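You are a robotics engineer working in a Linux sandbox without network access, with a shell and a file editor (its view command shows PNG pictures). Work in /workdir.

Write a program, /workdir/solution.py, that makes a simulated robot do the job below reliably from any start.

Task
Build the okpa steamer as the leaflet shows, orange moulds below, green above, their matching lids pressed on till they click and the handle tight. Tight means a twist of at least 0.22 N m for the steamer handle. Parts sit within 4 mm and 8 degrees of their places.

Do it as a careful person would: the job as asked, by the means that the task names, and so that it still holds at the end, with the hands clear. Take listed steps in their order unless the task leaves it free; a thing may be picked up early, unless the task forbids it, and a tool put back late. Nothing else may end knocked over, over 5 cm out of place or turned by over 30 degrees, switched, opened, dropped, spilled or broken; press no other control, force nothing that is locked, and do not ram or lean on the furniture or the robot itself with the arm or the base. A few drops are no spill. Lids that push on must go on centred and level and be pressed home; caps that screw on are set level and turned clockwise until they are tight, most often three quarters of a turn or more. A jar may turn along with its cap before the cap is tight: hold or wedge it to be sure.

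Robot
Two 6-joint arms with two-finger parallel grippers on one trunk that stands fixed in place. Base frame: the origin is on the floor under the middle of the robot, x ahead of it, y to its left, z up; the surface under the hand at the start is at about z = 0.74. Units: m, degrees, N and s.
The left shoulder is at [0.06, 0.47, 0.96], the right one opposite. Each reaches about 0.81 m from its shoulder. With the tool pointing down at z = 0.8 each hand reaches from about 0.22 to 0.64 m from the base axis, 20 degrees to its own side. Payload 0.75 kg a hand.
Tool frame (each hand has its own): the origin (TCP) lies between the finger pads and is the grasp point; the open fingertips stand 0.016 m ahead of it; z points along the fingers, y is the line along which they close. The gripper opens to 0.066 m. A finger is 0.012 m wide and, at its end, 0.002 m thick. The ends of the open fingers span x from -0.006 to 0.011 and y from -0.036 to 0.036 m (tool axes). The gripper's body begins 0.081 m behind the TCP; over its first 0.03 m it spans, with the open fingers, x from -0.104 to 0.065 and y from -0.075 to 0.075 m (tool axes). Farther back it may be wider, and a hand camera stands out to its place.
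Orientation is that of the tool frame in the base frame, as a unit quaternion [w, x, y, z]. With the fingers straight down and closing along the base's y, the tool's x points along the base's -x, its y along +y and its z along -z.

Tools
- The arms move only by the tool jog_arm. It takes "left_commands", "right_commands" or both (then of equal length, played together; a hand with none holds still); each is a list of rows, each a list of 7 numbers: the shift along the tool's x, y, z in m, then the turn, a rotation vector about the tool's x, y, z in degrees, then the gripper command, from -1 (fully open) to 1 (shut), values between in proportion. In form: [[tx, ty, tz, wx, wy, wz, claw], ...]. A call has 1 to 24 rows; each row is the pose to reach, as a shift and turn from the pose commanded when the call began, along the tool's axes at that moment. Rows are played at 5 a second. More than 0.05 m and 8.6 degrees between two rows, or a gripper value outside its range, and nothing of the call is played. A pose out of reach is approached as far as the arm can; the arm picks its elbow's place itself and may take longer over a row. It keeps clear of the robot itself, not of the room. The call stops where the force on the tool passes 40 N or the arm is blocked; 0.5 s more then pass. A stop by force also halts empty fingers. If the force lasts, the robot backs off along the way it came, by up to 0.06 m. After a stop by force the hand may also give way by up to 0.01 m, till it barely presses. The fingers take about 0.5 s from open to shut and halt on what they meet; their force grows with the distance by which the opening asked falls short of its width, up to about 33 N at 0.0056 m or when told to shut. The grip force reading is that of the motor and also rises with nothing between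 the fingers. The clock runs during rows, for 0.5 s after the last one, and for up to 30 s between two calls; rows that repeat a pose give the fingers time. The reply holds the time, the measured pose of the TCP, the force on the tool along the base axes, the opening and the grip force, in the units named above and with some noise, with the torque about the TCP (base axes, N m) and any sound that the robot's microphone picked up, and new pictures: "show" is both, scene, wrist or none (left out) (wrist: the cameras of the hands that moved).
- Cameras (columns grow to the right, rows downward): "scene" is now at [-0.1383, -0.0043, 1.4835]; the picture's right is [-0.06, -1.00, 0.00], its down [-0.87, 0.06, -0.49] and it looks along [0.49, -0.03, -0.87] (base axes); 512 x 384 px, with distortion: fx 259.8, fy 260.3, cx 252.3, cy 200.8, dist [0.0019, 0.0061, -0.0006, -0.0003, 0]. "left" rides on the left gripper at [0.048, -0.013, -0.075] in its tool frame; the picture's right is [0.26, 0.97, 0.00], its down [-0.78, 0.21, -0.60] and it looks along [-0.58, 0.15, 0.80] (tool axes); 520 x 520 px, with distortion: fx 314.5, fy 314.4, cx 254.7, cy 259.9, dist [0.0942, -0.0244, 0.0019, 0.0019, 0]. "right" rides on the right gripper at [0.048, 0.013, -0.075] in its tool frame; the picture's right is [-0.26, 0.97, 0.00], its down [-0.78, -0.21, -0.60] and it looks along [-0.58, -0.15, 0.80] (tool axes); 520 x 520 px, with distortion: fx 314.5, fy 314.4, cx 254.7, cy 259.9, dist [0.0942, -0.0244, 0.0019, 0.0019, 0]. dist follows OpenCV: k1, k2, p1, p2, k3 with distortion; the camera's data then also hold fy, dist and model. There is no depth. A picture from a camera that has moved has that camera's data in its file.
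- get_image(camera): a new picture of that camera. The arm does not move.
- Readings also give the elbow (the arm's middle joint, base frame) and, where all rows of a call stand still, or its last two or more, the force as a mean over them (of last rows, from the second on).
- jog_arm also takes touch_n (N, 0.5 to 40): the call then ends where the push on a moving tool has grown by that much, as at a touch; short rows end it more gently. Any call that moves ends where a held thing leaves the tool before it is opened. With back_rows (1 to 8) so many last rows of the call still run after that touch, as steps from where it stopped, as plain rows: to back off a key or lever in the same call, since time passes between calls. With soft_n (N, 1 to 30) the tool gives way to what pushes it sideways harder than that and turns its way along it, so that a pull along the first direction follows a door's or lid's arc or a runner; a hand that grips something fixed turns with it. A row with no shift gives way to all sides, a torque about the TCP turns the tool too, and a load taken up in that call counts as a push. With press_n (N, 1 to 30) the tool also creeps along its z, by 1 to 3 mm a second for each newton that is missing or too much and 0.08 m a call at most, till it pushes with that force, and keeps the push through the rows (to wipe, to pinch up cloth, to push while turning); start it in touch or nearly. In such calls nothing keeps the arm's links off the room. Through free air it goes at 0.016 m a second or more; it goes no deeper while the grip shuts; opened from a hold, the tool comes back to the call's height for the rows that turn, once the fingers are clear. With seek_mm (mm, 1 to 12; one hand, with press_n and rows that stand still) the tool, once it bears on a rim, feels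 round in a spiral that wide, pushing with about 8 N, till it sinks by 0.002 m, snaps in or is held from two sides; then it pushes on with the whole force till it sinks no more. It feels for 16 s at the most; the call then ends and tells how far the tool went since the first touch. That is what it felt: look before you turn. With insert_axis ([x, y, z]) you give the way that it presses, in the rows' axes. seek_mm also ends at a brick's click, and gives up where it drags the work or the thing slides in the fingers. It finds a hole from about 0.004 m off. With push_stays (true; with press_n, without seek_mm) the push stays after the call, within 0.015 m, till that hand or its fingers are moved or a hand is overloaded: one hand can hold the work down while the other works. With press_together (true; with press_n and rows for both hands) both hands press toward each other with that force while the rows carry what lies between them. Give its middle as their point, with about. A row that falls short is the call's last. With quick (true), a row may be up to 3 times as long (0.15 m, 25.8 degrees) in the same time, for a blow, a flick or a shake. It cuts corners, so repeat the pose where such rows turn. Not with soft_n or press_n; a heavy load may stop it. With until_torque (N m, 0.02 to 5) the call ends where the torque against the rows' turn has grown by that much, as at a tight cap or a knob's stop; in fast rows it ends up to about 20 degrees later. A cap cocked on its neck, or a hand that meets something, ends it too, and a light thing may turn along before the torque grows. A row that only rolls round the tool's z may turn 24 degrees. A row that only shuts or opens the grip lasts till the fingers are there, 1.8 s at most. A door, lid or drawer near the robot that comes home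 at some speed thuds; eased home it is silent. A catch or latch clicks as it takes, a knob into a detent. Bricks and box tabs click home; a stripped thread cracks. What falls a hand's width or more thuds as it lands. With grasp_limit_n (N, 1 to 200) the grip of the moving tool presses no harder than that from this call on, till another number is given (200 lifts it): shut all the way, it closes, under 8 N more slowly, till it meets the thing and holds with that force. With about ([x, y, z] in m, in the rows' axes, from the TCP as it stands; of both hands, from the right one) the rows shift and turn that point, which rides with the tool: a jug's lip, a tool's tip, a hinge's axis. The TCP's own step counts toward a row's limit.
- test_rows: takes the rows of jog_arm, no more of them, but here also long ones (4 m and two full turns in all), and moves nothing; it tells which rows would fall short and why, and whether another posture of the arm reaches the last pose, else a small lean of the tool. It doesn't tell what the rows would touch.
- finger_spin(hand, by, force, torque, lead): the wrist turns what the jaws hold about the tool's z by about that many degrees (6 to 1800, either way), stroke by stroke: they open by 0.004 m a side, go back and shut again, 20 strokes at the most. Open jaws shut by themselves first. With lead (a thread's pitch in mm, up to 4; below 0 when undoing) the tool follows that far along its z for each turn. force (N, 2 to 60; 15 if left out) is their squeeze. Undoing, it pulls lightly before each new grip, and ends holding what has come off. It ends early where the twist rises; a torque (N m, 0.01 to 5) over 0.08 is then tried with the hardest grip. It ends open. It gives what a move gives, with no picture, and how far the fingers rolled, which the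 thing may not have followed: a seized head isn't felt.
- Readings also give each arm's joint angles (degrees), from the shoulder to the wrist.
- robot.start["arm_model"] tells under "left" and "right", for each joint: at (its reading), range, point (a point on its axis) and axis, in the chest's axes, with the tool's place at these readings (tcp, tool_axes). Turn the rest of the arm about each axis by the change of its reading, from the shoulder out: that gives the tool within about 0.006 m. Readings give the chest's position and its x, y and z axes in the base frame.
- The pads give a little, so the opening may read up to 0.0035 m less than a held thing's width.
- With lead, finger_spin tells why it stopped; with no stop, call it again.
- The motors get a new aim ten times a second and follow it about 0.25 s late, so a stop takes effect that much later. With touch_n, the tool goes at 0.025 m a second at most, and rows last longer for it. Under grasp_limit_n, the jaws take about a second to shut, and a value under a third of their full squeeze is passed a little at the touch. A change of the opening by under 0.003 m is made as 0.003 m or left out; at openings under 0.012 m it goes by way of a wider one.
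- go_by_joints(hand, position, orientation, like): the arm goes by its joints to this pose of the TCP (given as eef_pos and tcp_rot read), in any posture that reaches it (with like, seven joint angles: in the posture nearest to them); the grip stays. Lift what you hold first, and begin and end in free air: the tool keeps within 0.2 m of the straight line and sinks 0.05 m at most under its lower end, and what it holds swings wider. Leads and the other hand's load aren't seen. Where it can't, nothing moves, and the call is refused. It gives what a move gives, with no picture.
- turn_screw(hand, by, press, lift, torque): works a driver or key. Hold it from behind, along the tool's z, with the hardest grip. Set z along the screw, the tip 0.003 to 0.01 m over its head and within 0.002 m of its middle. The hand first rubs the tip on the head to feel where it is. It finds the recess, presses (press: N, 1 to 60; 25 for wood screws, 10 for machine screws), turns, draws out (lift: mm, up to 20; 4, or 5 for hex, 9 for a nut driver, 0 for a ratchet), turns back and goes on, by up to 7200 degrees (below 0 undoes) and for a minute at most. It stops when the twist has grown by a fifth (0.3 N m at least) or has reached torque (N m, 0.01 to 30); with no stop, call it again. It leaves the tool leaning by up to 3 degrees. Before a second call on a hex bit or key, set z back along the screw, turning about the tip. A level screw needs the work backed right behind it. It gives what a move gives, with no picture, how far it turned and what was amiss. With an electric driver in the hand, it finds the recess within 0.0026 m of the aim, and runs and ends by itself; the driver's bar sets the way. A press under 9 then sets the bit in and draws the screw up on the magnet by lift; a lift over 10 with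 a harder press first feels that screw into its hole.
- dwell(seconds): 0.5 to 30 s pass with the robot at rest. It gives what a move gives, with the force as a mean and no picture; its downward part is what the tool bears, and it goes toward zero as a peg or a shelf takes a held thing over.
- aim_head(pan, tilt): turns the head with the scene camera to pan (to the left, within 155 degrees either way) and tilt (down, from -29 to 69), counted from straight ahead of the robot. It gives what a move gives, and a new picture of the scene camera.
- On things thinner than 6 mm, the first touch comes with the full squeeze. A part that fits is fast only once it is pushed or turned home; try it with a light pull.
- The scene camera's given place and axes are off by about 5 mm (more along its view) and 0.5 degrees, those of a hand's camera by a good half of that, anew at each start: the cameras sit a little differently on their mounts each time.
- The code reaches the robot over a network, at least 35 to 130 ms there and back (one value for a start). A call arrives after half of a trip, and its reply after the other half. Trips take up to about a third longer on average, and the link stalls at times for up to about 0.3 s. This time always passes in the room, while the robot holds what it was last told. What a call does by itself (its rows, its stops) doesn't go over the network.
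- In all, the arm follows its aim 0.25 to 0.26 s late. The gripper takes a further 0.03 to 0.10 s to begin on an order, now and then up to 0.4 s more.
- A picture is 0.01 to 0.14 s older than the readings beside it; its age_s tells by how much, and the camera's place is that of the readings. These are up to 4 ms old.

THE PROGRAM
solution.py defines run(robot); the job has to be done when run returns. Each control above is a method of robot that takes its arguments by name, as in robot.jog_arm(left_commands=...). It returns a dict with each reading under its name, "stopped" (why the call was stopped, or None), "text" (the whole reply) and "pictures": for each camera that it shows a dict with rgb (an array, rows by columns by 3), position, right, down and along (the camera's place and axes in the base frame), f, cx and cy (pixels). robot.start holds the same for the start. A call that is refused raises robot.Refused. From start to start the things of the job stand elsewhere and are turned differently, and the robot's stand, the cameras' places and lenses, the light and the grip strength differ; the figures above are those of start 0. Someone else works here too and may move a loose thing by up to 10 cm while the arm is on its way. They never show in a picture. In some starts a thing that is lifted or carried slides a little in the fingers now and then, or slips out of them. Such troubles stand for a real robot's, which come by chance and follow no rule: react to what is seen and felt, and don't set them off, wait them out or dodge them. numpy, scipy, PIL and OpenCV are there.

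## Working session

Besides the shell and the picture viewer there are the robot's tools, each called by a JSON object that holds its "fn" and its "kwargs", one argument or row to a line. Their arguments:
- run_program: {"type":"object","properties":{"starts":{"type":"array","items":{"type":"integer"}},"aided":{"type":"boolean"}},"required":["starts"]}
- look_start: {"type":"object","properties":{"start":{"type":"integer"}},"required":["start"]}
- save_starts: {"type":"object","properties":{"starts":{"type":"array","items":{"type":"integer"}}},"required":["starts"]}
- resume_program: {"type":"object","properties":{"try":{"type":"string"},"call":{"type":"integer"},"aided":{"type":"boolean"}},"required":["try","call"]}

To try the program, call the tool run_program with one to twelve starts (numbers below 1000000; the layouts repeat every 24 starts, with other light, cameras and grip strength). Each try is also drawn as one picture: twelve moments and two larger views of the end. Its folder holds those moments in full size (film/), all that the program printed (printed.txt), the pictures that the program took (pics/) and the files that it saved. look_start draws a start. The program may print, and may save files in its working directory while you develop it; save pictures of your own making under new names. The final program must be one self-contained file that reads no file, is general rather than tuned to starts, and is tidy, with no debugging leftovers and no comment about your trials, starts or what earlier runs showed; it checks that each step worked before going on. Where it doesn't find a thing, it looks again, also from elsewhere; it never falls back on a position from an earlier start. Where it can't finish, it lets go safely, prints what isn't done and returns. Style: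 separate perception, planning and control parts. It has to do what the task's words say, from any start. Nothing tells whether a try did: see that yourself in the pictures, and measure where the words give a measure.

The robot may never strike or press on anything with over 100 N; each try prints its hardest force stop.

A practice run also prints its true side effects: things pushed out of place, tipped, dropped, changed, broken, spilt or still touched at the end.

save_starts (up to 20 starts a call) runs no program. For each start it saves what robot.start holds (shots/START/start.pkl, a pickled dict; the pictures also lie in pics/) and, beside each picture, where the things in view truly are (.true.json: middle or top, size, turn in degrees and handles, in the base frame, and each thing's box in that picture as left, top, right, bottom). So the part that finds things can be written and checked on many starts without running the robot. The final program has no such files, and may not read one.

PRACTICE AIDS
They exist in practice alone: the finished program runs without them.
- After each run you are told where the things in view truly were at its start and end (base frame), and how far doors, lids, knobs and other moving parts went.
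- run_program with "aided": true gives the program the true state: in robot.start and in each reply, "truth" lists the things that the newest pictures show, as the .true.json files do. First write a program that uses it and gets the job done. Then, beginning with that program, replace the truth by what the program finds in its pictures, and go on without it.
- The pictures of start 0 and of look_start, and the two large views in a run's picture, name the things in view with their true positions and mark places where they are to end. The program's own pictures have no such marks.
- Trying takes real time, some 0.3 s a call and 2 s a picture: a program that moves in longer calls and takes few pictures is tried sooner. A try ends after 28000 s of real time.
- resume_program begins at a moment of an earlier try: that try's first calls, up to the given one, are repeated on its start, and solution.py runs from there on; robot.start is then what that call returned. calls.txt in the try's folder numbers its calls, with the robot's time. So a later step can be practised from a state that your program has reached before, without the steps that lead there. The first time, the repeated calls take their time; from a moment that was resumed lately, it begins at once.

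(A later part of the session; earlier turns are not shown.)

```bash
cd /workdir && sed -n 1731,2306p solution.py | cut -c1-130 | head -330
```

```text
    def view_from(self, arm, q):
        self.move(arm, q)
        shot, = self.shots([arm])
        shot.shown = self.world.observe(shot, self.world.lying_about())
        return [shot]

    def watch(self, arm, working):
        """Post a hand where it sees the steamer, clear of these poses of the working hand."""
        point = self.world.foot.T[:3, 3] + 0.09 * UP
        q = viewpoint(arm.mounting, arm.room(working), point, 0.35, bearing(arm.side, point), 42 * DEG)
        if q is None:
            self.go_home(arm)
        elif np.abs(q - arm.q).max() > 4 * DEG:
            arm.travel(q)

    def survey(self):
        """Pictures of the whole table from both hands, each time from somewhat different places."""
        shots, shift = [], next(self.shifts)
        for arm in self.arms.values():
            for view in SURVEY:
                shots += self.view_from(arm, posture(arm.side, *np.add(view, shift)))
            if self.world.foot.known:
                shots += self.views(arm, self.world.foot.T[:3, 3] + 0.04 * UP, 0.32, (-30, 30))
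            self.go_home(arm)
        return shots

    def find(self, enough):
        """Search the table for the missing parts till enough of them are known.  Tells whether they are."""
        for _ in SURVEY_SHIFTS:
            if not enough():
                leads, shots = self.world.spot(self.scene()), self.survey()
                self.follow_up(leads[:2])
                self.follow_up(self.world.search(shots, KINDS)[:5])
        return enough()

    def follow_up(self, leads):
        for kind, point in leads:
            if self.world.missing(kind):
                self.world.search(self.close_views(point), [kind])

    def close_views(self, point):
        return self.views(self.nearest(point), point, 0.28, (-35, 0, 35))

    def find_again(self, part):
        """Look from other sides at the place where a part was last, and search round it."""
        T, shots = part.T, self.close_views(np.minimum(part.middle, [1, 1, TABLE + 0.07]))
        self.world.forget(part)
        self.world.try_out(part, T, shots)
        self.world.search(shots, [part.kind])

    def view_steamer(self):
        point = self.world.foot.T[:3, 3] + 0.08 * UP
        return [shot for arm in self.arms.values() for shot in self.views(arm, point, 0.3, (25, -20), 35 * DEG)]

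    def inspect(self, tier):
        """Look for all the moulds in the steamer, from four sides.  Tells whether this tier has kept its own."""
        shots, own = self.view_steamer(), set(self.world.moulds_in(tier))
        lost = [part for part in self.world.built() if part.shape is MOULD and self.world.is_gone(part, shots)]
        if own and own.issubset(lost):
            raise SteamerMoved("the steamer is not where it was")
        for mould in lost:
            if mould.lid:
                self.world.forget(mould.lid)
            self.find_again(mould)
        return own.isdisjoint(lost)

    def find_steamer(self):
        """Search for the steamer, which is not where it was."""
        point = self.world.foot.T[:3, 3] + 0.04 * UP
        for arm in sorted(self.arms.values(), key=lambda arm: arm.part is not None):
            if self.world.follow_steamer(self.views(arm, point, 0.38, (-25, 25))):
                return
        raise Setback("the steamer cannot be found")

    def approach(self, arm, part, seat):
        """Bring the open hand close to a part and look at it.  Gives the tool's pose for the grip."""
        arm.opening, vouched = HOLDS[part.shape].opening, False
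        for _ in range(4):
            grip, before = plan_grip(self.world, arm.side, part, seat), part.T
            if grip is None:
                raise Setback(f"the {part.kind} cannot be gripped")
            target = part.T @ grip
            self.move(arm, arm.mounting.joints(backed(target, 0.06)), [target, raised(target, 0.05)])
            near = [other for other in self.world.lying_about() if norm(other.middle - part.middle) < 0.15]
            self.world.loosen([part], spread(np.array([2, 2, 1]) * MM, 2 * DEG))
            if not (self.look([arm], near).get(part) or vouched or part.built):
                self.find_again(part)
                if not part.known or gap(part.shape, part.T, part.shape, before) > 0.02:
                    raise Setback(f"the {part.kind} is not where it was")
                vouched = True
                continue
            change = difference(spun_like(part.shape, part.T, before), before)
            if norm(change[:3]) < 0.008 and norm(change[3:]) < 8 * DEG:
                if arm.mounting.joints(nudge(before, change[:3], change[3:]) @ grip) is not None:
                    return nudge(before, change[:3], change[3:]) @ grip
        raise Setback(f"the {part.kind} does not keep still")

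    def grasp(self, arm, part, seat=None):
        target = self.approach(arm, part, seat)
        arm.line(backed(target, 0.012), rest=1)
        arm.line(target, 0.004, rest=1)
        arm.settle(target, 1.5 * MM, tries=2)
        arm.set_opening(0, gently=part.built)
        if not HOLDS[part.shape].fits(arm.mounting.width):
            raise Setback(f"the {part.kind} is not in the grip")

    def pick(self, arm, part, seat=None):
        self.grasp(arm, part, seat)
        self.world.take(part, arm.mounting, HOLDS[part.shape].height)
        arm.leave(raised(arm.tool, way_up(self.world, part)))
        self.look([arm], [part])

    def back_off(self, arm):
        """After a setback: take stock of what the hand holds, and get it into free air."""
        part = arm.part
        if part and not HOLDS[part.shape].fits(arm.mounting.width):
            self.world.let_go(part)
        if arm.part:
            arm.leave(raised(arm.tool, way_up(self.world, part)))
        elif arm.opening < FULL_OPENING or not arm.aim_known:
            arm.set_opening(max(arm.mounting.width + 0.014, 0.03))
            arm.withdraw()
        if part and not part.holder:
            self.find_again(part)


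# ---- Putting in place --------------------------------------------------------------------------------

class Delivery:
    """A held part on its way into a seat.  The other hand's camera watches."""

    DIPS = 10

    def __init__(self, hands, arm, seat):
        self.hands, self.world, self.arm, self.seat = hands, hands.world, arm, seat
        self.part, self.hold = arm.part, HOLDS[arm.part.shape]
        self.watcher = hands.partner(arm) if seat.bearer else None
        self.narrow = seat.bearer and self.part.shape is not LID
        self.clicks = seat.bearer and self.part.shape is LID
        self.spin, arm.clicked = 0, False

    def tool_at(self, height, aside=(0, 0)):
        return nudge(self.seat.T, np.r_[aside, height]) @ pose(rot_z(self.spin)) @ inverse(self.part.local)

    def miss(self):
        return difference(spun_like(self.part.shape, self.part.T, self.seat.T), self.seat.T)

    def look(self):
        steamer = self.world.built()
        shown = self.hands.look([arm for arm in (self.watcher, self.arm) if arm], steamer + [self.part])
        if self.watcher and not any(shown.get(part) for part in steamer):
            raise SteamerMoved("the steamer is not where it was")

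    def approach(self):
        """Come over the seat, higher than the post till the steamer has been seen."""
        cost, self.spin = plan_spin(self.world, self.part, self.seat)
        if np.isinf(cost):
            raise BadGrip(f"the {self.part.kind} cannot be brought to its seat")
        joints, low = self.arm.mounting.joints, self.seat.entry + 0.015
        if self.watcher:
            high = max(low, TABLE + FOOT.height + 0.015 - self.seat.T[2, 3])
            self.hands.move(self.arm, next((q for q in (joints(self.tool_at(h)) for h in (high, low))
                                            if q is not None), None))
            self.hands.watch(self.watcher, [self.tool_at(height) for height in (0, 0.06, 0.12, 0.18)]
                             + [backed(self.tool_at(0), 0.07)])
            self.look()
        if norm(self.miss()[:3] - UP * low) > 0.01:
            self.hands.move(self.arm, joints(self.tool_at(low)))

    def line_up(self):
        """Bring the part just over its entry, till the pictures agree that it is there."""
        for _ in range(4):
            self.arm.settle(self.tool_at(self.seat.entry + 0.004), self.seat.play, 2 * MM, self.part.local[:3, 3])
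            self.look()
            if norm(self.miss()[:2]) < 1.2 * self.seat.play:
                return

    def dip(self, aside):
        """Go a little way past the entry.  Tells whether the part went in."""
        self.arm.line(self.tool_at(self.seat.entry - 0.002, aside), 0.002)
        self.arm.push(3)
        return self.miss()[2] < self.seat.entry - 0.0035

    def feel_in(self):
        """Try the spots round the expected one, always the likeliest, till the part goes in."""
        spots = np.array(list(itertools.product(np.arange(-12, 13) * 0.8 * self.seat.play, repeat=2)))

        def near(spot):
            return np.exp(-(np.linalg.norm(spots - spot, axis=-1) / (2.2 * self.seat.play)) ** 2)

        chance, aside = np.exp(-0.5 * (spots ** 2).sum(axis=1) / (3 * self.seat.play) ** 2), np.zeros(2)
        for _ in range(self.DIPS):
            if self.dip(aside):
                return True
            chance *= 1 - 0.7 * near(self.miss()[:2])
            aside = spots[(near(spots[:, None]) @ chance).argmax()]
            self.arm.line(self.tool_at(self.seat.entry + 0.006, aside), 0.004)
            self.arm.settle(self.tool_at(self.seat.entry + 0.003, aside), 2 * self.seat.play, 2 * MM,
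                            self.part.local[:3, 3], tries=2)
        return False

    def enter(self):
        self.approach()
        for _ in range(3):
            self.line_up()
            if not self.narrow or self.feel_in():
                return
        raise BadGrip(f"the {self.part.kind} does not go into its seat")

    def lower(self):
        self.arm.line(self.tool_at(0), 0.005 if self.seat.entry > 0.025 else 0.002, rest=1)

    def press(self):
        """Push the part home; a lid till it clicks."""
        for force in self.seat.pushes:
            if not self.arm.clicked:
                self.arm.push(force)
        if self.clicks and self.miss()[2] < 0:
            self.rock()
        self.arm.relax()
        if self.clicks and not self.arm.clicked:
            raise NoClick(f"the {self.part.kind} does not click")
        if self.clicks:  # the tier is still tipped, and would spring back if the lid were let go there
            self.arm.line(self.tool_at(-0.5 * MM), 0.002, rest=1)

    def rock(self):
        """A tier tips outward under the push.  Tip the lid the same way, and round, till it clicks."""
        start, middle = self.arm.tool, pose(p=self.part.middle)
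        outward = unit((self.part.middle - self.world.foot.middle) * [1, 1, 0])
        for force, side in itertools.product((21, 27), (0, 1, -1)):
            if not self.arm.clicked:
                tip = pose(rot(2.5 * DEG * (np.cross(UP, outward) + side * outward)))
                self.arm.line(middle @ tip @ inverse(middle) @ start, 0.003, rest=1, press=force)

    def release(self):
        self.arm.set_opening(self.hold.release, gently=bool(self.seat.bearer))
        self.world.let_go(self.part)
        self.world.loosen([self.part], spread(1.5 * MM, 2 * DEG))
        if self.clicks:
            self.build_in()
            self.world.unsettle(spun=self.seat.bearer.bearer)
        elif self.seat.bearer:
            self.world.unsettle()
        else:
            self.part.local = dropped(self.part.shape, self.part.T)
            self.world.loosen([self.part], spread(3 * MM, 4 * DEG))
        self.arm.withdraw()

    def build_in(self):
        self.world.build_in(self.part, self.seat.bearer, self.seat.T, 0.6 * self.seat.play)

    def seated(self):
        miss = self.miss()
        return norm(miss[:2]) < 6 * MM and abs(miss[2]) < 3.5 * MM and norm(miss[3:5]) < 6 * DEG

    def carry_out(self):
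        self.enter()
        self.lower()
        self.press()
        self.release()
        self.look()
        if self.seat.bearer and not self.part.built:
            if not self.seated():
                raise Setback(f"the {self.part.kind} does not sit right")
            self.build_in()


# ---- Bringing the tiers into line --------------------------------------------------------------------

class Alignment:
    """Pressing the lids on turns the upper tier a little.  A hand turns it back by the knob of a lid."""

    CLOSE_ENOUGH = 1.3 * DEG
    PLAY = 1.9 * DEG  # how far a mould slides in its hole before the tier follows

    def __init__(self, hands, tier):
        self.hands, self.world, self.tier = hands, hands.world, tier

    def turn(self):
        lids = [mould.lid for mould in self.world.moulds_in(self.tier)]
        (_, side), lid = min(((plan_reach(self.world, lid), lid) for lid in lids), key=lambda option: option[0])
        arm, post = self.hands.arms[side], self.world.foot.middle
        self.hands.grasp(arm, lid)
        twist, start, radius = self.world.twist(lids), arm.tool, (lid.middle - post) * [1, 1, 0]
        back = np.clip(self.world.twist([lid]), -15 * DEG, 15 * DEG)
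        for angle in (back + np.sign(twist) * self.PLAY, back):
            arm.settle(nudge(start, rot_z(-angle) @ unit(radius) * HOLE_CIRCLE - radius), 0.6 * MM)
        arm.set_opening(HOLDS[LID].release, gently=True)
        arm.withdraw()
        about = pose(p=post)
        for part in self.world.with_load(self.tier):
            part.local = about @ pose(rot_z(-np.clip(twist, -15 * DEG, 15 * DEG))) @ inverse(about) @ part.local
        self.world.loosen([lid.bearer, lid], spread(MM, 0))
        self.world.unsettle(spun=self.tier)

    def twist(self):
        return abs(self.world.twist(self.world.with_load(self.tier)[1:]))

    def carry_out(self):
        for _ in range(3):
            if self.twist() > self.CLOSE_ENOUGH:
                self.turn()
                self.hands.view_steamer()
        if self.twist() > 2.5 * self.CLOSE_ENOUGH:
            raise Setback("the upper tier does not come into line with the lower")


# ---- Screwing the handle down ------------------------------------------------------------------------

class Tightening:
    """A hand turns the handle clockwise, stroke by stroke, till it feels it tight."""

    TIGHT = 0.31  # N m: what the task asks for, and a margin for the error of the reading
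    MOST_TURNS = 10

    def __init__(self, hands, handle):
        self.hands, self.world, self.handle, self.hold = hands, hands.world, handle, HOLDS[HANDLE]
        cost, self.lean, first, last, side = min((*plan_stroke(self.world, side, handle), side) for side in SIDES)
        if np.isinf(cost):
            raise Setback("the handle cannot be reached")
        self.arm, self.watcher = hands.arms[side], hands.arms[opposite(side)]
        self.spins = np.linspace(first, last, int((first - last) / (13 * DEG)) + 2)

    def tool_at(self, spin):
        return pose(p=self.handle.T[:3, 3]) @ self.hold.tool(spin, self.lean)

    def turn(self, start, end, press=0):
        spins = np.linspace(start, end, int(abs(end - start) / (4 * DEG)) + 2)[1:]
        path = [self.arm.mounting.joints(self.tool_at(spin)) for spin in spins]
        if any(q is None for q in path):
```

```bash
cd /workdir && sed -n 2061,2306p solution.py
```

```text
            raise Setback("the hand cannot turn round the handle")
        self.arm.follow([path], press=press)

    def stroke(self, press):
        """Turn in steps, and give after each the torque that is read against the turn."""
        for start, end in zip(self.spins, self.spins[1:]):
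            self.turn(start, end, press)
            yield self.arm.reply[self.arm.side + "_ft_torque"][2]

    def look(self, twist=0):
        """Follow the steamer, which creeps over the table, and turns along under a strong twist."""
        slid = spread(np.array([2, 2, 0]) * MM, UP * (8 if twist > 0.2 else 1) * DEG)
        self.world.loosen(self.world.with_load(self.world.foot), slid)
        self.world.loosen([self.handle], spread(np.array([0.3, 0.3, 0.5]) * MM, 0.5 * DEG))
        if not self.hands.look([self.watcher, self.arm], self.world.built()[::-1]).get(self.handle):
            raise SteamerMoved("the steamer is not where it was")

    def reach(self):
        """Put the open jaws round the knob."""
        tools = [self.tool_at(spin) for spin in self.spins[::2]]
        self.arm.opening = self.hold.opening
        self.hands.move(self.arm, self.arm.mounting.joints(backed(tools[0], 0.06)), tools)
        self.hands.watch(self.watcher, tools)
        self.look()
        self.arm.line(self.tool_at(self.spins[0]), 0.004, rest=1)

    def work(self, friction, press):
        """One stroke with the knob in the grip.  Gives the twists that it met, each a mean of two readings."""
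        self.arm.settle(self.tool_at(self.spins[0]), 1.2 * MM, tries=2)
        self.arm.set_opening(0, gently=True)
        if not self.hold.fits(self.arm.mounting.width):
            raise Setback("the handle is not in the grip")
        twists, before = [], 0
        for spin, reading, idle in zip(self.spins[1:], self.stroke(press), friction):
            twists.append((before + reading - idle) / 2)
            before = reading - idle
            if twists[-1] > self.TIGHT:
                break
        self.arm.relax()
        self.arm.set_opening(self.hold.opening, gently=True)
        self.look(max(twists))
        self.turn(spin, self.spins[0])
        return twists

    def gap(self):
        return self.handle.T[2, 3] - max(part.T[2, 3] for part in self.world.built() if part.shape is TIER) \
            - TIER.height

    def carry_out(self):
        """An empty stroke shows the arm's own friction.  A steamer that turns along is pressed down harder."""
        self.reach()
        friction, press = list(self.stroke(0)), 3
        self.turn(self.spins[-1], self.spins[0])
        for _ in range(int(self.MOST_TURNS * 2 * np.pi / (self.spins[0] - self.spins[-1]))):
            twists = self.work(friction, press)
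            if twists[-1] > self.TIGHT:
                self.arm.withdraw()
                if self.gap() > 0.003:
                    raise Setback("the handle is stuck above the tier")
                return
            if np.median(twists) > 0.12:
                press = min(press + 5, 18)
        raise Unfinished("the handle does not get tight")


# ======================================================================================================
# The job
# ======================================================================================================

class Unfinished(Exception):
    """The job cannot be completed."""


class Job:
    """The leaflet's steps, each tried till it has been seen to work."""

    TRIES = 7

    def __init__(self, robot):
        self.hands = Hands(robot)
        self.world, self.arms = self.hands.world, self.hands.arms
        self.failures = (Setback, robot.Refused)
        self.seat, self.tight = None, False

    def prepare(self):
        """Find the parts.  Gives the lower tier's seat."""
        for side, arm in self.arms.items():
            arm.swing(posture(side, *HOME))
        self.hands.find(lambda: all(part.known for part in self.world.parts))
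        mould = self.loose("orange mould")[0]
        if not self.world.foot.known:
            raise Unfinished("no foot can be found")
        self.world.foot.built = True
        return tier_seat(self.world.foot, plan_tier_yaw(self.world, mould))

    def loose(self, kind):
        """The parts of a kind that are still to be built in.  If none is known, the table is searched."""
        def parts():
            return [part for part in self.world.loose() if part.kind == kind]

        if not self.hands.find(parts):
            raise Unfinished(f"no {kind} can be found")
        return parts()

    def carrier(self):
        return next((arm for arm in self.arms.values() if arm.part), None)

    def put_down(self, arm, seat=None, kept_free=None):
        """Put a held part on the table, where it lies well for going on to a seat."""
        bare = Tabletop(self.hands.scene()).bare
        world = self.world if kept_free is None else self.world.with_tier_at(kept_free)
        stop = plan_stop(world, arm.part, seat or handle_seat(world.foot), bare)
        if stop is None:
            raise Setback(f"there is no place to put the {arm.part.kind} down")
        Delivery(self.hands, arm, stop).carry_out()

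    def relay(self, part, seat=None, kept_free=None):
        """Move a part to a better place on the table; or else the part that is in the way of that."""
        if part.shape is TIER:
            spot, others = plan_clearing(self.world, part)
            for other in others:
                self.relay(other, kept_free=spot)
        cost, side = plan_reach(self.world, part)
        if np.isfinite(cost):
            self.hands.pick(self.arms[side], part)
            self.put_down(self.arms[side], seat, kept_free)
            return
        other = blocker(self.world, part)
        if other:
            self.relay(other)
        else:
            self.hands.find_again(part)
        raise Setback(f"the {part.kind} cannot be reached")

    def make_room(self):
        """Move the parts that would be out of reach behind the growing steamer."""
        for part in self.world.loose():
            if part.shape is not TIER and shut_in(self.world, part):
                self.relay(part)

    def fetch(self, kind, seats):
        """Get a part into a hand that can take it to one of the seats, if need be by way of the table."""
        part, seat, side, extra_cost = plan_next(self.world, self.loose(kind), seats)
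        if extra_cost > RELAY_COST:
            self.relay(part, seat)
            part, seat, side, extra_cost = plan_next(self.world, [part], seats)
        self.hands.pick(self.arms[side], part, seat)
        return seat

    def place(self, kind, seats):
        """Put a part of a kind into one of the seats.  Gives that part."""
        if not self.carrier():
            self.seat = None
            self.seat = self.fetch(kind, seats)
        delivery = Delivery(self.hands, self.carrier(), self.seat)
        delivery.carry_out()
        self.seat = None
        return delivery.part

    def recover(self, trouble):
        for arm in self.arms.values():
            self.hands.back_off(arm)
        if isinstance(trouble, SteamerMoved):
            self.hands.find_steamer()
        seat = self.seat
        if isinstance(trouble, BadGrip) or not self.carrier():
            self.seat = None
        if self.carrier() and not self.seat:
            self.put_down(self.carrier(), seat)
        if isinstance(trouble, NoClick):
            self.hands.inspect(seat.bearer.bearer)

    def persist(self, step, *arguments):
        """Carry out a step; after each setback, put things in order and try again."""
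        trouble = None
        for _ in range(self.TRIES):
            try:
                if trouble:
                    self.recover(trouble)
                return step(*arguments)
            except self.failures as failure:
                trouble = failure
        raise Unfinished(trouble)

    def fill_further(self, tier, colour):
        """Add a mould to a tier, or else a lid, or else check it.  Tells whether the tier is finished."""
        holes = hole_seats(self.world, tier)
        mouths = [lid_seat(mould) for mould in self.world.moulds_in(tier) if not mould.lid]
        if not (holes or mouths):
            return self.hands.inspect(tier)
        self.place(colour + (" mould" if holes else " lid"), holes or mouths)
        return False

    def fill(self, tier, colour):
        if not any(self.persist(self.fill_further, tier, colour) for _ in range(12)):
            raise Unfinished(f"the {colour} moulds do not stay in their holes")

    def add_tier(self, seat, colour):
        """Thread a tier onto the post, and fill it with moulds and lids."""
        self.persist(self.make_room)
        tier = self.persist(self.place, "tier", [seat])
        self.fill(tier, colour)
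        return tier

    def tighten(self, handle):
        Tightening(self.hands, handle).carry_out()
        self.tight = True

    def build(self):
        foot = self.world.foot
        lower = self.add_tier(self.persist(self.prepare), "orange")
        self.persist(self.place, "spacer", [spacer_seat(foot)])
        upper = self.add_tier(tier_seat(foot, like=lower), "green")
        self.persist(Alignment(self.hands, upper).carry_out)
        handle = self.persist(self.place, "handle", [handle_seat(foot)])
        self.persist(self.tighten, handle)
        self.fill(upper, "green")
        if not all(part.built for part in self.world.parts):
            raise Unfinished("the closed lower tier has lost a mould")

    def undone(self):
        left = Counter(part.kind for part in self.world.parts if not part.built)
        parts = ", ".join(f"{kind} ({count})" for kind, count in left.items()) or "nothing"
        return f"Not built in: {parts}.  The handle is {'tight' if self.tight else 'not tight'}."

    def clear_hands(self):
        """Put down what is held, and take both hands away from the work."""
        for arm in self.arms.values():
            self.hands.back_off(arm)
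            if arm.part:
                self.put_down(arm)
        for arm in self.arms.values():
            self.hands.go_home(arm)


def run(robot):
    job = Job(robot)
    try:
        job.build()
        print("The steamer is built and its handle is tight.")
    except Unfinished as reason:
        print(f"Stopped because {reason}.  {job.undone()}")
    try:
        job.persist(job.clear_hands)
    except Unfinished as reason:
        print(f"The hands could not be cleared: {reason}.")
```

```bash
cd /workdir && cp solution.py final_v1.py
```

```text
(no output)
```

{"fn": "run_program", "kwargs": {
  "starts": [290,292,295,297,302,303,304,306,307,308,309,311],
  "aided": false
}}

```text
start 290: the program ran to its end; ended at 1973 s after 978 calls; force stops 0; side effects: none; picture: runs/032_start290/film.png
truly, at the start (base frame, m): steamer foot middle [0.515, 0.01, 0.815], turned -90.0 degrees; steamer tier middle [0.557, 0.316, 0.761], turned -87.0 degrees; orange mould middle [0.458, 0.547, 0.764], turned -69.0 degrees; orange mould middle [0.348, 0.04, 0.764], turned -3.0 degrees; orange mould middle [0.338, 0.254, 0.773], turned -46.0 degrees; steamer tier middle [0.607, -0.371, 0.761], turned -25.0 degrees; green mould middle [0.357, -0.385, 0.773], turned -90.0 degrees; green mould middle [0.422, -0.48, 0.764], turned 43.0 degrees; green mould middle [0.344, -0.169, 0.773], turned -99.0 degrees; spacer tube middle [0.357, 0.09, 0.751], turned -171.0 degrees; orange lid middle [0.629, 0.171, 0.761], turned -87.0 degrees; orange lid middle [0.543, 0.167, 0.761], turned -87.0 degrees; orange lid middle [0.366, -0.033, 0.752], turned 72.0 degrees; green lid middle [0.671, -0.074, 0.752], turned -87.0 degrees; green lid middle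 [0.562, -0.138, 0.759], turned 119.0 degrees; green lid middle [0.453, -0.132, 0.758], turned 174.0 degrees
truly, at the end (base frame, m): steamer foot middle [0.506, 0.016, 0.815], turned -93.0 degrees; steamer tier middle [0.506, 0.016, 0.861], turned -48.0 degrees; orange mould middle [0.448, 0.034, 0.779], turned -153.0 degrees; orange mould middle [0.55, 0.058, 0.779], turned 74.0 degrees; steamer tier middle [0.506, 0.016, 0.786], turned 74.0 degrees; green mould middle [0.449, 0.034, 0.854], turned 84.0 degrees; green mould middle [0.519, -0.041, 0.854], turned 123.0 degrees; green mould middle [0.55, 0.057, 0.854], turned -93.0 degrees; orange lid middle [0.55, 0.058, 0.809], turned -134.0 degrees; orange lid middle [0.448, 0.034, 0.809], turned -133.0 degrees; green lid middle [0.55, 0.057, 0.884], turned -161.0 degrees; green lid middle [0.519, -0.041, 0.884], turned 100.0 degrees; green lid middle [0.449, 0.035, 0.884], turned 153.0 degrees; steamer handle middle [0.506, 0.016, 0.908], turned 165.0 degrees; upper tier board middle [0.485, -0.285, 0.744], turned -90.0 degrees; lower tier board middle [0.494, 0.273, 0.744], turned -87.0 degrees
The steamer is built and its handle is tight.

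start 292: the program ran to its end; ended at 1516 s after 563 calls; force stops 0; side effects: none; picture: runs/032_start292/film.png
truly, at the start (base frame, m): steamer foot middle [0.557, 0.063, 0.815], turned -102.0 degrees; steamer tier middle [0.552, 0.392, 0.761], turned 0.0 degrees; orange mould middle [0.343, 0.202, 0.768], turned 0.0 degrees; orange mould middle [0.395, 0.585, 0.764], turned -61.0 degrees; orange mould middle [0.363, 0.47, 0.773], turned -152.0 degrees; steamer tier middle [0.6, -0.311, 0.761], turned -24.0 degrees; green mould middle [0.373, -0.392, 0.77], turned -96.0 degrees; green mould middle [0.321, -0.25, 0.773], turned 147.0 degrees; green mould middle [0.299, -0.144, 0.77], turned 59.0 degrees; spacer tube middle [0.37, 0.346, 0.774], turned 82.0 degrees; orange lid middle [0.647, 0.221, 0.757], turned 176.0 degrees; orange lid middle [0.538, 0.234, 0.761], turned -59.0 degrees; orange lid middle [0.426, 0.231, 0.761], turned 67.0 degrees; green lid middle [0.377, 0.073, 0.752], turned 144.0 degrees; green lid middle [0.527, -0.088, 0.758], turned 98.0 degrees; green lid middle [0.429, -0.302, 0.761], turned 0.0 degrees
truly, at the end (base frame, m): steamer foot middle [0.559, 0.065, 0.815], turned -101.0 degrees; steamer tier middle [0.559, 0.066, 0.786], turned 49.0 degrees; orange mould middle [0.547, 0.008, 0.779], turned -26.0 degrees; orange mould middle [0.513, 0.106, 0.779], turned -137.0 degrees; steamer tier middle [0.559, 0.065, 0.861], turned -63.0 degrees; green mould middle [0.373, -0.392, 0.77], turned -96.0 degrees; green mould middle [0.321, -0.25, 0.773], turned 147.0 degrees; green mould middle [0.299, -0.144, 0.77], turned 59.0 degrees; orange lid middle [0.616, 0.085, 0.809], turned 146.0 degrees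; orange lid middle [0.513, 0.106, 0.809], turned -95.0 degrees; orange lid middle [0.547, 0.008, 0.809], turned -152.0 degrees; green lid middle [0.377, 0.073, 0.752], turned 144.0 degrees; green lid middle [0.527, -0.088, 0.758], turned 98.0 degrees; green lid middle [0.429, -0.302, 0.761], turned 0.0 degrees; steamer handle middle [0.43, -0.421, 0.756], turned -58.0 degrees; lower tier board middle [0.471, 0.359, 0.744], turned -93.0 degrees
Stopped because no tier can be found.  Not built in: tier (1), green mould (3), green lid (3), handle (1).  The handle is not tight.

start 295: the program ran to its end; ended at 1938 s after 969 calls; force stops 0; side effects: none; picture: runs/032_start295/film.png
truly, at the start (base frame, m): steamer foot middle [0.507, 0.006, 0.815], turned -90.0 degrees; steamer tier middle [0.549, 0.345, 0.761], turned -90.0 degrees; orange mould middle [0.326, 0.119, 0.764], turned -160.0 degrees; orange mould middle [0.394, 0.247, 0.773], turned -175.0 degrees; orange mould middle [0.453, 0.15, 0.769], turned -160.0 degrees; steamer tier middle [0.599, -0.36, 0.761], turned 110.0 degrees; green mould middle [0.312, -0.444, 0.768], turned 161.0 degrees; green mould middle [0.419, -0.509, 0.764], turned 145.0 degrees; green mould middle [0.344, -0.042, 0.764], turned 78.0 degrees; spacer tube middle [0.466, 0.502, 0.765], turned -87.0 degrees; orange lid middle [0.64, 0.175, 0.761], turned -104.0 degrees; orange lid middle [0.669, -0.072, 0.752], turned -61.0 degrees; orange lid middle [0.349, 0.037, 0.752], turned 95.0 degrees; green lid middle [0.666, -0.174, 0.757], turned -131.0 degrees; green lid middle [0.528, -0.14, 0.76], turned 161.0 degrees; green lid middle [0.348, -0.294, 0.761], turned -39.0 degrees
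truly, at the end (base frame, m): steamer foot middle [0.5, 0.006, 0.815], turned -110.0 degrees; steamer tier middle [0.5, 0.007, 0.861], turned -165.0 degrees; orange mould middle [0.442, 0.024, 0.779], turned -179.0 degrees; orange mould middle [0.543, 0.049, 0.779], turned -161.0 degrees; steamer tier middle [0.5, 0.007, 0.786], turned -166.0 degrees; green mould middle [0.515, -0.051, 0.854], turned 44.0 degrees; green mould middle [0.441, 0.022, 0.854], turned -155.0 degrees; green mould middle [0.543, 0.049, 0.854], turned 51.0 degrees; orange lid middle [0.543, 0.049, 0.809], turned -137.0 degrees; orange lid middle [0.442, 0.024, 0.809], turned 98.0 degrees; green lid middle [0.543, 0.049, 0.884], turned -114.0 degrees; green lid middle [0.515, -0.051, 0.884], turned 157.0 degrees; green lid middle [0.441, 0.022, 0.884], turned 98.0 degrees; steamer handle middle [0.5, 0.006, 0.908], turned 163.0 degrees; lower tier board middle [0.485, 0.305, 0.744], turned -90.0 degrees; upper tier board middle [0.485, -0.285, 0.744], turned -90.0 degrees
The steamer is built and its handle is tight.

start 297: the program ran to its end; ended at 1928 s after 967 calls; force stops 0; side effects: none; picture: runs/032_start297/film.png
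truly, at the start (base frame, m): steamer foot middle [0.515, 0.01, 0.815], turned -90.0 degrees; steamer tier middle [0.56, 0.424, 0.761], turned -152.0 degrees; orange mould middle [0.367, 0.46, 0.77], turned 11.0 degrees; orange mould middle [0.338, 0.331, 0.773], turned 158.0 degrees; orange mould middle [0.361, 0.186, 0.773], turned 70.0 degrees; steamer tier middle [0.6, -0.342, 0.761], turned -101.0 degrees; green mould middle [0.378, -0.413, 0.773], turned -176.0 degrees; green mould middle [0.348, 0.029, 0.764], turned -31.0 degrees; green mould middle [0.402, -0.277, 0.773], turned 58.0 degrees; spacer tube middle [0.295, 0.206, 0.765], turned 136.0 degrees; orange lid middle [0.681, 0.102, 0.752], turned 95.0 degrees; orange lid middle [0.529, 0.2, 0.761], turned -90.0 degrees; orange lid middle [0.45, 0.159, 0.759], turned 24.0 degrees; green lid middle [0.656, -0.161, 0.759], turned -39.0 degrees; green lid middle [0.547, -0.165, 0.761], turned -133.0 degrees; green lid middle [0.443, -0.177, 0.761], turned -90.0 degrees
truly, at the end (base frame, m): steamer foot middle [0.503, 0.021, 0.815], turned -93.0 degrees; steamer tier middle [0.503, 0.02, 0.861], turned 89.0 degrees; orange mould middle [0.533, 0.074, 0.779], turned -125.0 degrees; orange mould middle [0.443, 0.022, 0.779], turned 106.0 degrees; steamer tier middle [0.503, 0.021, 0.786], turned -30.0 degrees; green mould middle [0.532, -0.033, 0.854], turned 73.0 degrees; green mould middle [0.533, 0.072, 0.854], turned -28.0 degrees; green mould middle [0.444, 0.021, 0.854], turned 106.0 degrees; orange lid middle [0.533, 0.074, 0.809], turned 101.0 degrees; orange lid middle [0.443, 0.022, 0.809], turned -89.0 degrees; green lid middle [0.533, 0.072, 0.884], turned -6.0 degrees; green lid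 middle [0.532, -0.033, 0.884], turned -122.0 degrees; green lid middle [0.444, 0.021, 0.884], turned -63.0 degrees; steamer handle middle [0.503, 0.021, 0.908], turned -137.0 degrees; lower tier board middle [0.486, 0.308, 0.744], turned -90.0 degrees; upper tier board middle [0.485, -0.285, 0.744], turned -90.0 degrees
The steamer is built and its handle is tight.

start 302: the program ran to its end; ended at 1980 s after 990 calls; force stops 0; side effects: none; picture: runs/032_start302/film.png
truly, at the start (base frame, m): steamer foot middle [0.516, 0.028, 0.815], turned -90.0 degrees; steamer tier middle [0.541, 0.401, 0.761], turned 58.0 degrees; orange mould middle [0.328, 0.457, 0.77], turned 149.0 degrees; orange mould middle [0.357, 0.317, 0.773], turned -90.0 degrees; orange mould middle [0.518, 0.169, 0.773], turned 178.0 degrees; steamer tier middle [0.618, -0.378, 0.761], turned 64.0 degrees; green mould middle [0.357, -0.351, 0.773], turned -145.0 degrees; green mould middle [0.33, -0.029, 0.764], turned 146.0 degrees; green mould middle [0.442, -0.354, 0.773], turned 3.0 degrees; spacer tube middle [0.294, 0.302, 0.765], turned -50.0 degrees; orange lid middle [0.649, 0.186, 0.761], turned -66.0 degrees; orange lid middle [0.365, 0.089, 0.752], turned -100.0 degrees; orange lid middle [0.341, 0.188, 0.761], turned 97.0 degrees; green lid middle [0.659, -0.09, 0.752], turned 16.0 degrees; green lid middle [0.352, -0.26, 0.761], turned -89.0 degrees; green lid middle [0.465, -0.139, 0.759], turned -74.0 degrees
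truly, at the end (base frame, m): steamer foot middle [0.497, 0.055, 0.815], turned -101.0 degrees; steamer tier middle [0.497, 0.055, 0.786], turned 38.0 degrees; orange mould middle [0.474, 0.0, 0.779], turned 20.0 degrees; orange mould middle [0.46, 0.103, 0.779], turned 130.0 degrees; steamer tier middle [0.497, 0.055, 0.861], turned 157.0 degrees; green mould middle [0.556, 0.061, 0.854], turned -34.0 degrees; green mould middle [0.462, 0.103, 0.854], turned 132.0 degrees; green mould middle [0.473, -0.001, 0.854], turned 42.0 degrees; orange lid middle [0.474, 0.0, 0.809], turned -136.0 degrees; orange lid middle [0.46, 0.103, 0.809], turned 86.0 degrees; green lid middle [0.556, 0.061, 0.884], turned -19.0 degrees; green lid middle [0.473, -0.001, 0.884], turned -17.0 degrees; green lid middle [0.462, 0.103, 0.884], turned -67.0 degrees; steamer handle middle [0.497, 0.055, 0.908], turned 125.0 degrees; lower tier board middle [0.485, 0.305, 0.744], turned -90.0 degrees; upper tier board middle [0.485, -0.285, 0.744], turned -90.0 degrees
The steamer is built and its handle is tight.

start 303: the program ran to its end; ended at 1976 s after 976 calls; force stops 0; side effects: none; picture: runs/032_start303/film.png
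truly, at the start (base frame, m): steamer foot middle [0.54, -0.036, 0.815], turned -69.0 degrees; steamer tier middle [0.562, 0.357, 0.761], turned -149.0 degrees; orange mould middle [0.334, 0.409, 0.77], turned -52.0 degrees; orange mould middle [0.303, 0.251, 0.769], turned -174.0 degrees; orange mould middle [0.378, 0.049, 0.764], turned 84.0 degrees; steamer tier middle [0.549, -0.375, 0.761], turned -90.0 degrees; green mould middle [0.378, -0.074, 0.764], turned 99.0 degrees; green mould middle [0.308, -0.425, 0.77], turned -134.0 degrees; green mould middle [0.307, -0.214, 0.77], turned 139.0 degrees; spacer tube middle [0.311, 0.033, 0.765], turned 6.0 degrees; orange lid middle [0.615, 0.147, 0.761], turned -90.0 degrees; orange lid middle [0.529, 0.147, 0.761], turned -90.0 degrees; orange lid middle [0.443, 0.147, 0.761], turned -90.0 degrees; green lid middle [0.72, -0.26, 0.752], turned 104.0 degrees; green lid middle [0.529, -0.227, 0.761], turned -90.0 degrees; green lid middle [0.443, -0.21, 0.761], turned 170.0 degrees
truly, at the end (base frame, m): steamer foot middle [0.537, -0.044, 0.815], turned -85.0 degrees; steamer tier middle [0.537, -0.044, 0.861], turned 77.0 degrees; orange mould middle [0.479, -0.029, 0.779], turned 167.0 degrees; orange mould middle [0.578, 0.0, 0.779], turned -62.0 degrees; steamer tier middle [0.537, -0.043, 0.786], turned -164.0 degrees; green mould middle [0.578, 0.001, 0.854], turned 144.0 degrees; green mould middle [0.555, -0.102, 0.854], turned 97.0 degrees; green mould middle [0.479, -0.03, 0.854], turned 54.0 degrees; orange lid middle [0.479, -0.029, 0.809], turned -105.0 degrees; orange lid middle [0.578, 0.0, 0.809], turned -92.0 degrees; green lid middle [0.578, 0.001, 0.884], turned 122.0 degrees; green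 lid middle [0.555, -0.102, 0.884], turned -105.0 degrees; green lid middle [0.479, -0.03, 0.884], turned -164.0 degrees; steamer handle middle [0.537, -0.044, 0.908], turned -98.0 degrees; upper tier board middle [0.485, -0.335, 0.744], turned -90.0 degrees; lower tier board middle [0.485, 0.255, 0.744], turned -90.0 degrees
The steamer is built and its handle is tight.

start 304: the program ran to its end; ended at 1939 s after 1021 calls; force stops 0; side effects: none; picture: runs/032_start304/film.png
truly, at the start (base frame, m): steamer foot middle [0.502, -0.03, 0.815], turned -138.0 degrees; steamer tier middle [0.482, 0.39, 0.761], turned 119.0 degrees; orange mould middle [0.288, 0.463, 0.764], turned -57.0 degrees; orange mould middle [0.305, 0.338, 0.773], turned -14.0 degrees; orange mould middle [0.283, -0.12, 0.764], turned -59.0 degrees; steamer tier middle [0.579, -0.425, 0.761], turned 160.0 degrees; green mould middle [0.393, -0.41, 0.773], turned 50.0 degrees; green mould middle [0.364, -0.53, 0.764], turned 23.0 degrees; green mould middle [0.291, -0.228, 0.773], turned -179.0 degrees; spacer tube middle [0.38, 0.143, 0.774], turned -123.0 degrees; orange lid middle [0.593, 0.153, 0.761], turned 66.0 degrees; orange lid middle [0.329, -0.022, 0.752], turned 3.0 degrees; orange lid middle [0.3, 0.125, 0.761], turned 122.0 degrees; green lid middle [0.565, -0.208, 0.761], turned 0.0 degrees; green lid middle [0.41, -0.218, 0.761], turned 107.0 degrees; green lid middle [0.692, -0.18, 0.752], turned 87.0 degrees
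truly, at the end (base frame, m): steamer foot middle [0.494, -0.037, 0.815], turned -140.0 degrees; steamer tier middle [0.495, -0.037, 0.861], turned -27.0 degrees; orange mould middle [0.522, 0.015, 0.779], turned 28.0 degrees; orange mould middle [0.435, -0.04, 0.779], turned 171.0 degrees; steamer tier middle [0.494, -0.037, 0.786], turned -148.0 degrees; green mould middle [0.522, 0.017, 0.854], turned -12.0 degrees; green mould middle [0.527, -0.087, 0.854], turned -64.0 degrees; green mould middle [0.436, -0.04, 0.854], turned 158.0 degrees; orange lid middle [0.522, 0.015, 0.809], turned 49.0 degrees; orange lid middle [0.435, -0.04, 0.809], turned -16.0 degrees; green lid middle [0.527, -0.087, 0.884], turned 26.0 degrees; green lid middle [0.436, -0.04, 0.884], turned 121.0 degrees; green lid middle [0.522, 0.017, 0.884], turned 91.0 degrees; steamer handle middle [0.494, -0.037, 0.908], turned 172.0 degrees; upper tier board middle [0.435, -0.335, 0.744], turned -90.0 degrees; lower tier board middle [0.432, 0.258, 0.744], turned -89.0 degrees
The steamer is built and its handle is tight.

start 306: the program ran to its end; ended at 1955 s after 980 calls; force stops 0; side effects: none; picture: runs/032_start306/film.png
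truly, at the start (base frame, m): steamer foot middle [0.562, 0.086, 0.815], turned 12.0 degrees; steamer tier middle [0.555, 0.428, 0.761], turned -89.0 degrees; orange mould middle [0.44, 0.661, 0.764], turned -107.0 degrees; orange mould middle [0.306, 0.405, 0.768], turned -83.0 degrees; orange mould middle [0.353, 0.253, 0.773], turned -156.0 degrees; steamer tier middle [0.583, -0.318, 0.761], turned -106.0 degrees; green mould middle [0.398, -0.245, 0.773], turned 127.0 degrees; green mould middle [0.302, -0.206, 0.769], turned 8.0 degrees; green mould middle [0.335, -0.348, 0.768], turned -91.0 degrees; spacer tube middle [0.526, 0.283, 0.774], turned 99.0 degrees; orange lid middle [0.646, 0.251, 0.761], turned 96.0 degrees; orange lid middle [0.461, 0.274, 0.761], turned -90.0 degrees; orange lid middle [0.338, 0.155, 0.752], turned -160.0 degrees; green lid middle [0.612, -0.123, 0.761], turned 51.0 degrees; green lid middle [0.529, -0.077, 0.761], turned -90.0 degrees; green lid middle [0.383, -0.1, 0.761], turned -144.0 degrees
truly, at the end (base frame, m): steamer foot middle [0.557, 0.094, 0.815], turned 4.0 degrees; steamer tier middle [0.557, 0.094, 0.786], turned 167.0 degrees; orange mould middle [0.513, 0.135, 0.779], turned 169.0 degrees; orange mould middle [0.543, 0.036, 0.779], turned 104.0 degrees; steamer tier middle [0.558, 0.093, 0.861], turned -73.0 degrees; green mould middle [0.543, 0.035, 0.854], turned 43.0 degrees; green mould middle [0.615, 0.111, 0.854], turned 28.0 degrees; green mould middle [0.515, 0.135, 0.854], turned 61.0 degrees; orange lid middle [0.513, 0.135, 0.809], turned -103.0 degrees; orange lid middle [0.543, 0.036, 0.809], turned -166.0 degrees; green lid middle [0.543, 0.035, 0.884], turned 105.0 degrees; green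 lid middle [0.515, 0.135, 0.884], turned -146.0 degrees; green lid middle [0.615, 0.111, 0.884], turned -126.0 degrees; steamer handle middle [0.557, 0.094, 0.908], turned 91.0 degrees; lower tier board middle [0.492, 0.386, 0.744], turned -89.0 degrees; upper tier board middle [0.485, -0.185, 0.744], turned -90.0 degrees
The steamer is built and its handle is tight.

start 307: the program ran to its end; ended at 2125 s after 1076 calls; force stops 0; side effects: none; picture: runs/032_start307/film.png
truly, at the start (base frame, m): steamer foot middle [0.531, 0.002, 0.815], turned -92.0 degrees; steamer tier middle [0.551, 0.34, 0.761], turned -93.0 degrees; orange mould middle [0.321, 0.476, 0.764], turned -86.0 degrees; orange mould middle [0.364, 0.368, 0.773], turned 150.0 degrees; orange mould middle [0.345, 0.261, 0.773], turned -169.0 degrees; steamer tier middle [0.549, -0.325, 0.761], turned -90.0 degrees; green mould middle [0.336, -0.438, 0.77], turned -58.0 degrees; green mould middle [0.365, -0.253, 0.773], turned 90.0 degrees; green mould middle [0.383, 0.041, 0.764], turned -142.0 degrees; spacer tube middle [0.429, 0.343, 0.774], turned 9.0 degrees; orange lid middle [0.652, 0.141, 0.757], turned -3.0 degrees; orange lid middle [0.458, 0.179, 0.761], turned 135.0 degrees; orange lid middle [0.32, 0.157, 0.757], turned 153.0 degrees; green lid middle [0.631, -0.134, 0.758], turned -180.0 degrees; green lid middle [0.444, -0.179, 0.761], turned -6.0 degrees; green lid middle [0.371, -0.067, 0.752], turned -157.0 degrees
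truly, at the end (base frame, m): steamer foot middle [0.514, 0.02, 0.815], turned -106.0 degrees; steamer tier middle [0.514, 0.02, 0.786], turned -39.0 degrees; orange mould middle [0.551, 0.066, 0.779], turned -104.0 degrees; orange mould middle [0.454, 0.029, 0.779], turned 150.0 degrees; steamer tier middle [0.515, 0.02, 0.861], turned -157.0 degrees; green mould middle [0.455, 0.028, 0.854], turned 62.0 degrees; green mould middle [0.538, -0.035, 0.854], turned -41.0 degrees; green mould middle [0.551, 0.068, 0.854], turned -157.0 degrees; orange lid middle [0.551, 0.066, 0.809], turned -11.0 degrees; orange lid middle [0.454, 0.029, 0.809], turned 102.0 degrees; green lid middle [0.538, -0.035, 0.884], turned 146.0 degrees; green lid middle [0.455, 0.028, 0.884], turned -43.0 degrees; green lid middle [0.551, 0.068, 0.884], turned -157.0 degrees; steamer handle middle [0.514, 0.02, 0.908], turned 160.0 degrees; lower tier board middle [0.485, 0.303, 0.744], turned -93.0 degrees; upper tier board middle [0.485, -0.285, 0.744], turned -90.0 degrees
The steamer is built and its handle is tight.

start 308: the program ran to its end; ended at 1930 s after 995 calls; force stops 0; side effects: none; picture: runs/032_start308/film.png
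truly, at the start (base frame, m): steamer foot middle [0.465, 0.01, 0.815], turned -90.0 degrees; steamer tier middle [0.511, 0.368, 0.761], turned -158.0 degrees; orange mould middle [0.429, 0.147, 0.77], turned -9.0 degrees; orange mould middle [0.455, 0.545, 0.764], turned -110.0 degrees; orange mould middle [0.311, 0.295, 0.773], turned 128.0 degrees; steamer tier middle [0.423, -0.356, 0.761], turned 89.0 degrees; green mould middle [0.391, -0.524, 0.764], turned 74.0 degrees; green mould middle [0.29, -0.118, 0.768], turned -135.0 degrees; green mould middle [0.579, -0.299, 0.773], turned 69.0 degrees; spacer tube middle [0.628, 0.08, 0.765], turned 42.0 degrees; orange lid middle [0.554, 0.189, 0.761], turned -91.0 degrees; orange lid middle [0.303, 0.067, 0.752], turned 136.0 degrees; orange lid middle [0.277, -0.021, 0.752], turned 168.0 degrees; green lid middle [0.717, -0.151, 0.752], turned -94.0 degrees; green lid middle [0.555, -0.175, 0.761], turned -152.0 degrees; green lid middle [0.446, -0.153, 0.761], turned -137.0 degrees
truly, at the end (base frame, m): steamer foot middle [0.461, 0.016, 0.815], turned -103.0 degrees; steamer tier middle [0.46, 0.016, 0.786], turned 141.0 degrees; orange mould middle [0.423, -0.03, 0.779], turned 34.0 degrees; orange mould middle [0.439, 0.072, 0.779], turned 174.0 degrees; steamer tier middle [0.46, 0.016, 0.861], turned 22.0 degrees; green mould middle [0.519, 0.008, 0.854], turned -103.0 degrees; green mould middle [0.438, 0.071, 0.854], turned -114.0 degrees; green mould middle [0.423, -0.031, 0.854], turned 95.0 degrees; orange lid middle [0.423, -0.03, 0.809], turned 125.0 degrees; orange lid middle [0.439, 0.072, 0.809], turned 175.0 degrees; green lid middle [0.519, 0.008, 0.884], turned -75.0 degrees; green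 lid middle [0.438, 0.071, 0.884], turned -152.0 degrees; green lid middle [0.423, -0.031, 0.884], turned -141.0 degrees; steamer handle middle [0.461, 0.016, 0.908], turned 73.0 degrees; lower tier board middle [0.425, 0.298, 0.744], turned -91.0 degrees; upper tier board middle [0.435, -0.282, 0.744], turned -91.0 degrees
The steamer is built and its handle is tight.

start 309: the program ran to its end; ended at 2021 s after 1027 calls; force stops 0; side effects: none; picture: runs/032_start309/film.png
truly, at the start (base frame, m): steamer foot middle [0.511, -0.022, 0.815], turned -81.0 degrees; steamer tier middle [0.558, 0.345, 0.761], turned -87.0 degrees; orange mould middle [0.334, 0.492, 0.764], turned -137.0 degrees; orange mould middle [0.434, 0.193, 0.773], turned -162.0 degrees; orange mould middle [0.361, 0.057, 0.764], turned -98.0 degrees; steamer tier middle [0.609, -0.378, 0.761], turned 0.0 degrees; green mould middle [0.354, -0.315, 0.773], turned 91.0 degrees; green mould middle [0.361, -0.526, 0.764], turned 140.0 degrees; green mould middle [0.308, -0.2, 0.77], turned -81.0 degrees; spacer tube middle [0.294, 0.302, 0.765], turned -110.0 degrees; orange lid middle [0.635, 0.156, 0.758], turned -102.0 degrees; orange lid middle [0.546, 0.196, 0.761], turned -87.0 degrees; orange lid middle [0.343, 0.221, 0.761], turned 143.0 degrees; green lid middle [0.556, -0.175, 0.761], turned -75.0 degrees; green lid middle [0.339, -0.088, 0.752], turned -42.0 degrees; green lid middle [0.443, -0.177, 0.761], turned -90.0 degrees
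truly, at the end (base frame, m): steamer foot middle [0.509, -0.015, 0.815], turned -90.0 degrees; steamer tier middle [0.509, -0.015, 0.861], turned -41.0 degrees; orange mould middle [0.549, 0.029, 0.779], turned -31.0 degrees; orange mould middle [0.451, -0.002, 0.779], turned 166.0 degrees; steamer tier middle [0.509, -0.015, 0.786], turned 77.0 degrees; green mould middle [0.451, -0.003, 0.854], turned 145.0 degrees; green mould middle [0.527, -0.072, 0.854], turned 19.0 degrees; green mould middle [0.548, 0.029, 0.854], turned 126.0 degrees; orange lid middle [0.451, -0.002, 0.809], turned -127.0 degrees; orange lid middle [0.549, 0.029, 0.809], turned -102.0 degrees; green lid middle [0.527, -0.072, 0.884], turned -98.0 degrees; green lid middle [0.548, 0.029, 0.884], turned -48.0 degrees; green lid middle [0.451, -0.003, 0.884], turned -61.0 degrees; steamer handle middle [0.509, -0.015, 0.908], turned -34.0 degrees; upper tier board middle [0.485, -0.285, 0.744], turned -90.0 degrees; lower tier board middle [0.497, 0.302, 0.744], turned -87.0 degrees
The steamer is built and its handle is tight.

start 311: the program ran to its end; ended at 1677 s after 641 calls; force stops 0; side effects: none; picture: runs/032_start311/film.png
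truly, at the start (base frame, m): steamer foot middle [0.512, 0.03, 0.815], turned -88.0 degrees; steamer tier middle [0.562, 0.398, 0.761], turned -88.0 degrees; orange mould middle [0.307, 0.417, 0.77], turned -142.0 degrees; orange mould middle [0.35, 0.179, 0.773], turned 98.0 degrees; orange mould middle [0.343, 0.069, 0.764], turned -15.0 degrees; steamer tier middle [0.574, -0.388, 0.761], turned -99.0 degrees; green mould middle [0.375, -0.512, 0.764], turned -63.0 degrees; green mould middle [0.309, -0.322, 0.77], turned 2.0 degrees; green mould middle [0.384, -0.189, 0.773], turned 12.0 degrees; spacer tube middle [0.417, 0.312, 0.774], turned -165.0 degrees; orange lid middle [0.648, 0.226, 0.761], turned -133.0 degrees; orange lid middle [0.529, 0.197, 0.761], turned -90.0 degrees; orange lid middle [0.403, 0.412, 0.761], turned 6.0 degrees; green lid middle [0.746, -0.224, 0.752], turned -57.0 degrees; green lid middle [0.36, -0.057, 0.752], turned 38.0 degrees; green lid middle [0.562, -0.139, 0.759], turned 34.0 degrees
truly, at the end (base frame, m): steamer foot middle [0.512, 0.03, 0.815], turned -88.0 degrees; steamer tier middle [0.512, 0.03, 0.786], turned 166.0 degrees; orange mould middle [0.469, 0.072, 0.779], turned 101.0 degrees; orange mould middle [0.497, -0.028, 0.779], turned -56.0 degrees; steamer tier middle [0.513, 0.03, 0.862], turned 45.0 degrees; green mould middle [0.471, 0.072, 0.854], turned 154.0 degrees; green mould middle [0.309, -0.322, 0.77], turned 2.0 degrees; green mould middle [0.497, -0.028, 0.854], turned 10.0 degrees; orange lid middle [0.497, -0.028, 0.809], turned -147.0 degrees; orange lid middle [0.469, 0.072, 0.809], turned -80.0 degrees; green lid middle [0.746, -0.224, 0.752], turned -57.0 degrees; green lid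 middle [0.36, -0.057, 0.752], turned 38.0 degrees; green lid middle [0.562, -0.139, 0.759], turned 34.0 degrees; steamer handle middle [0.444, -0.108, 0.756], turned 64.0 degrees; lower tier board middle [0.485, 0.305, 0.744], turned -90.0 degrees; upper tier board middle [0.485, -0.285, 0.744], turned -90.0 degrees
Stopped because no green mould can be found.  Not built in: green mould (1), green lid (3), handle (1).  The handle is not tight.
```

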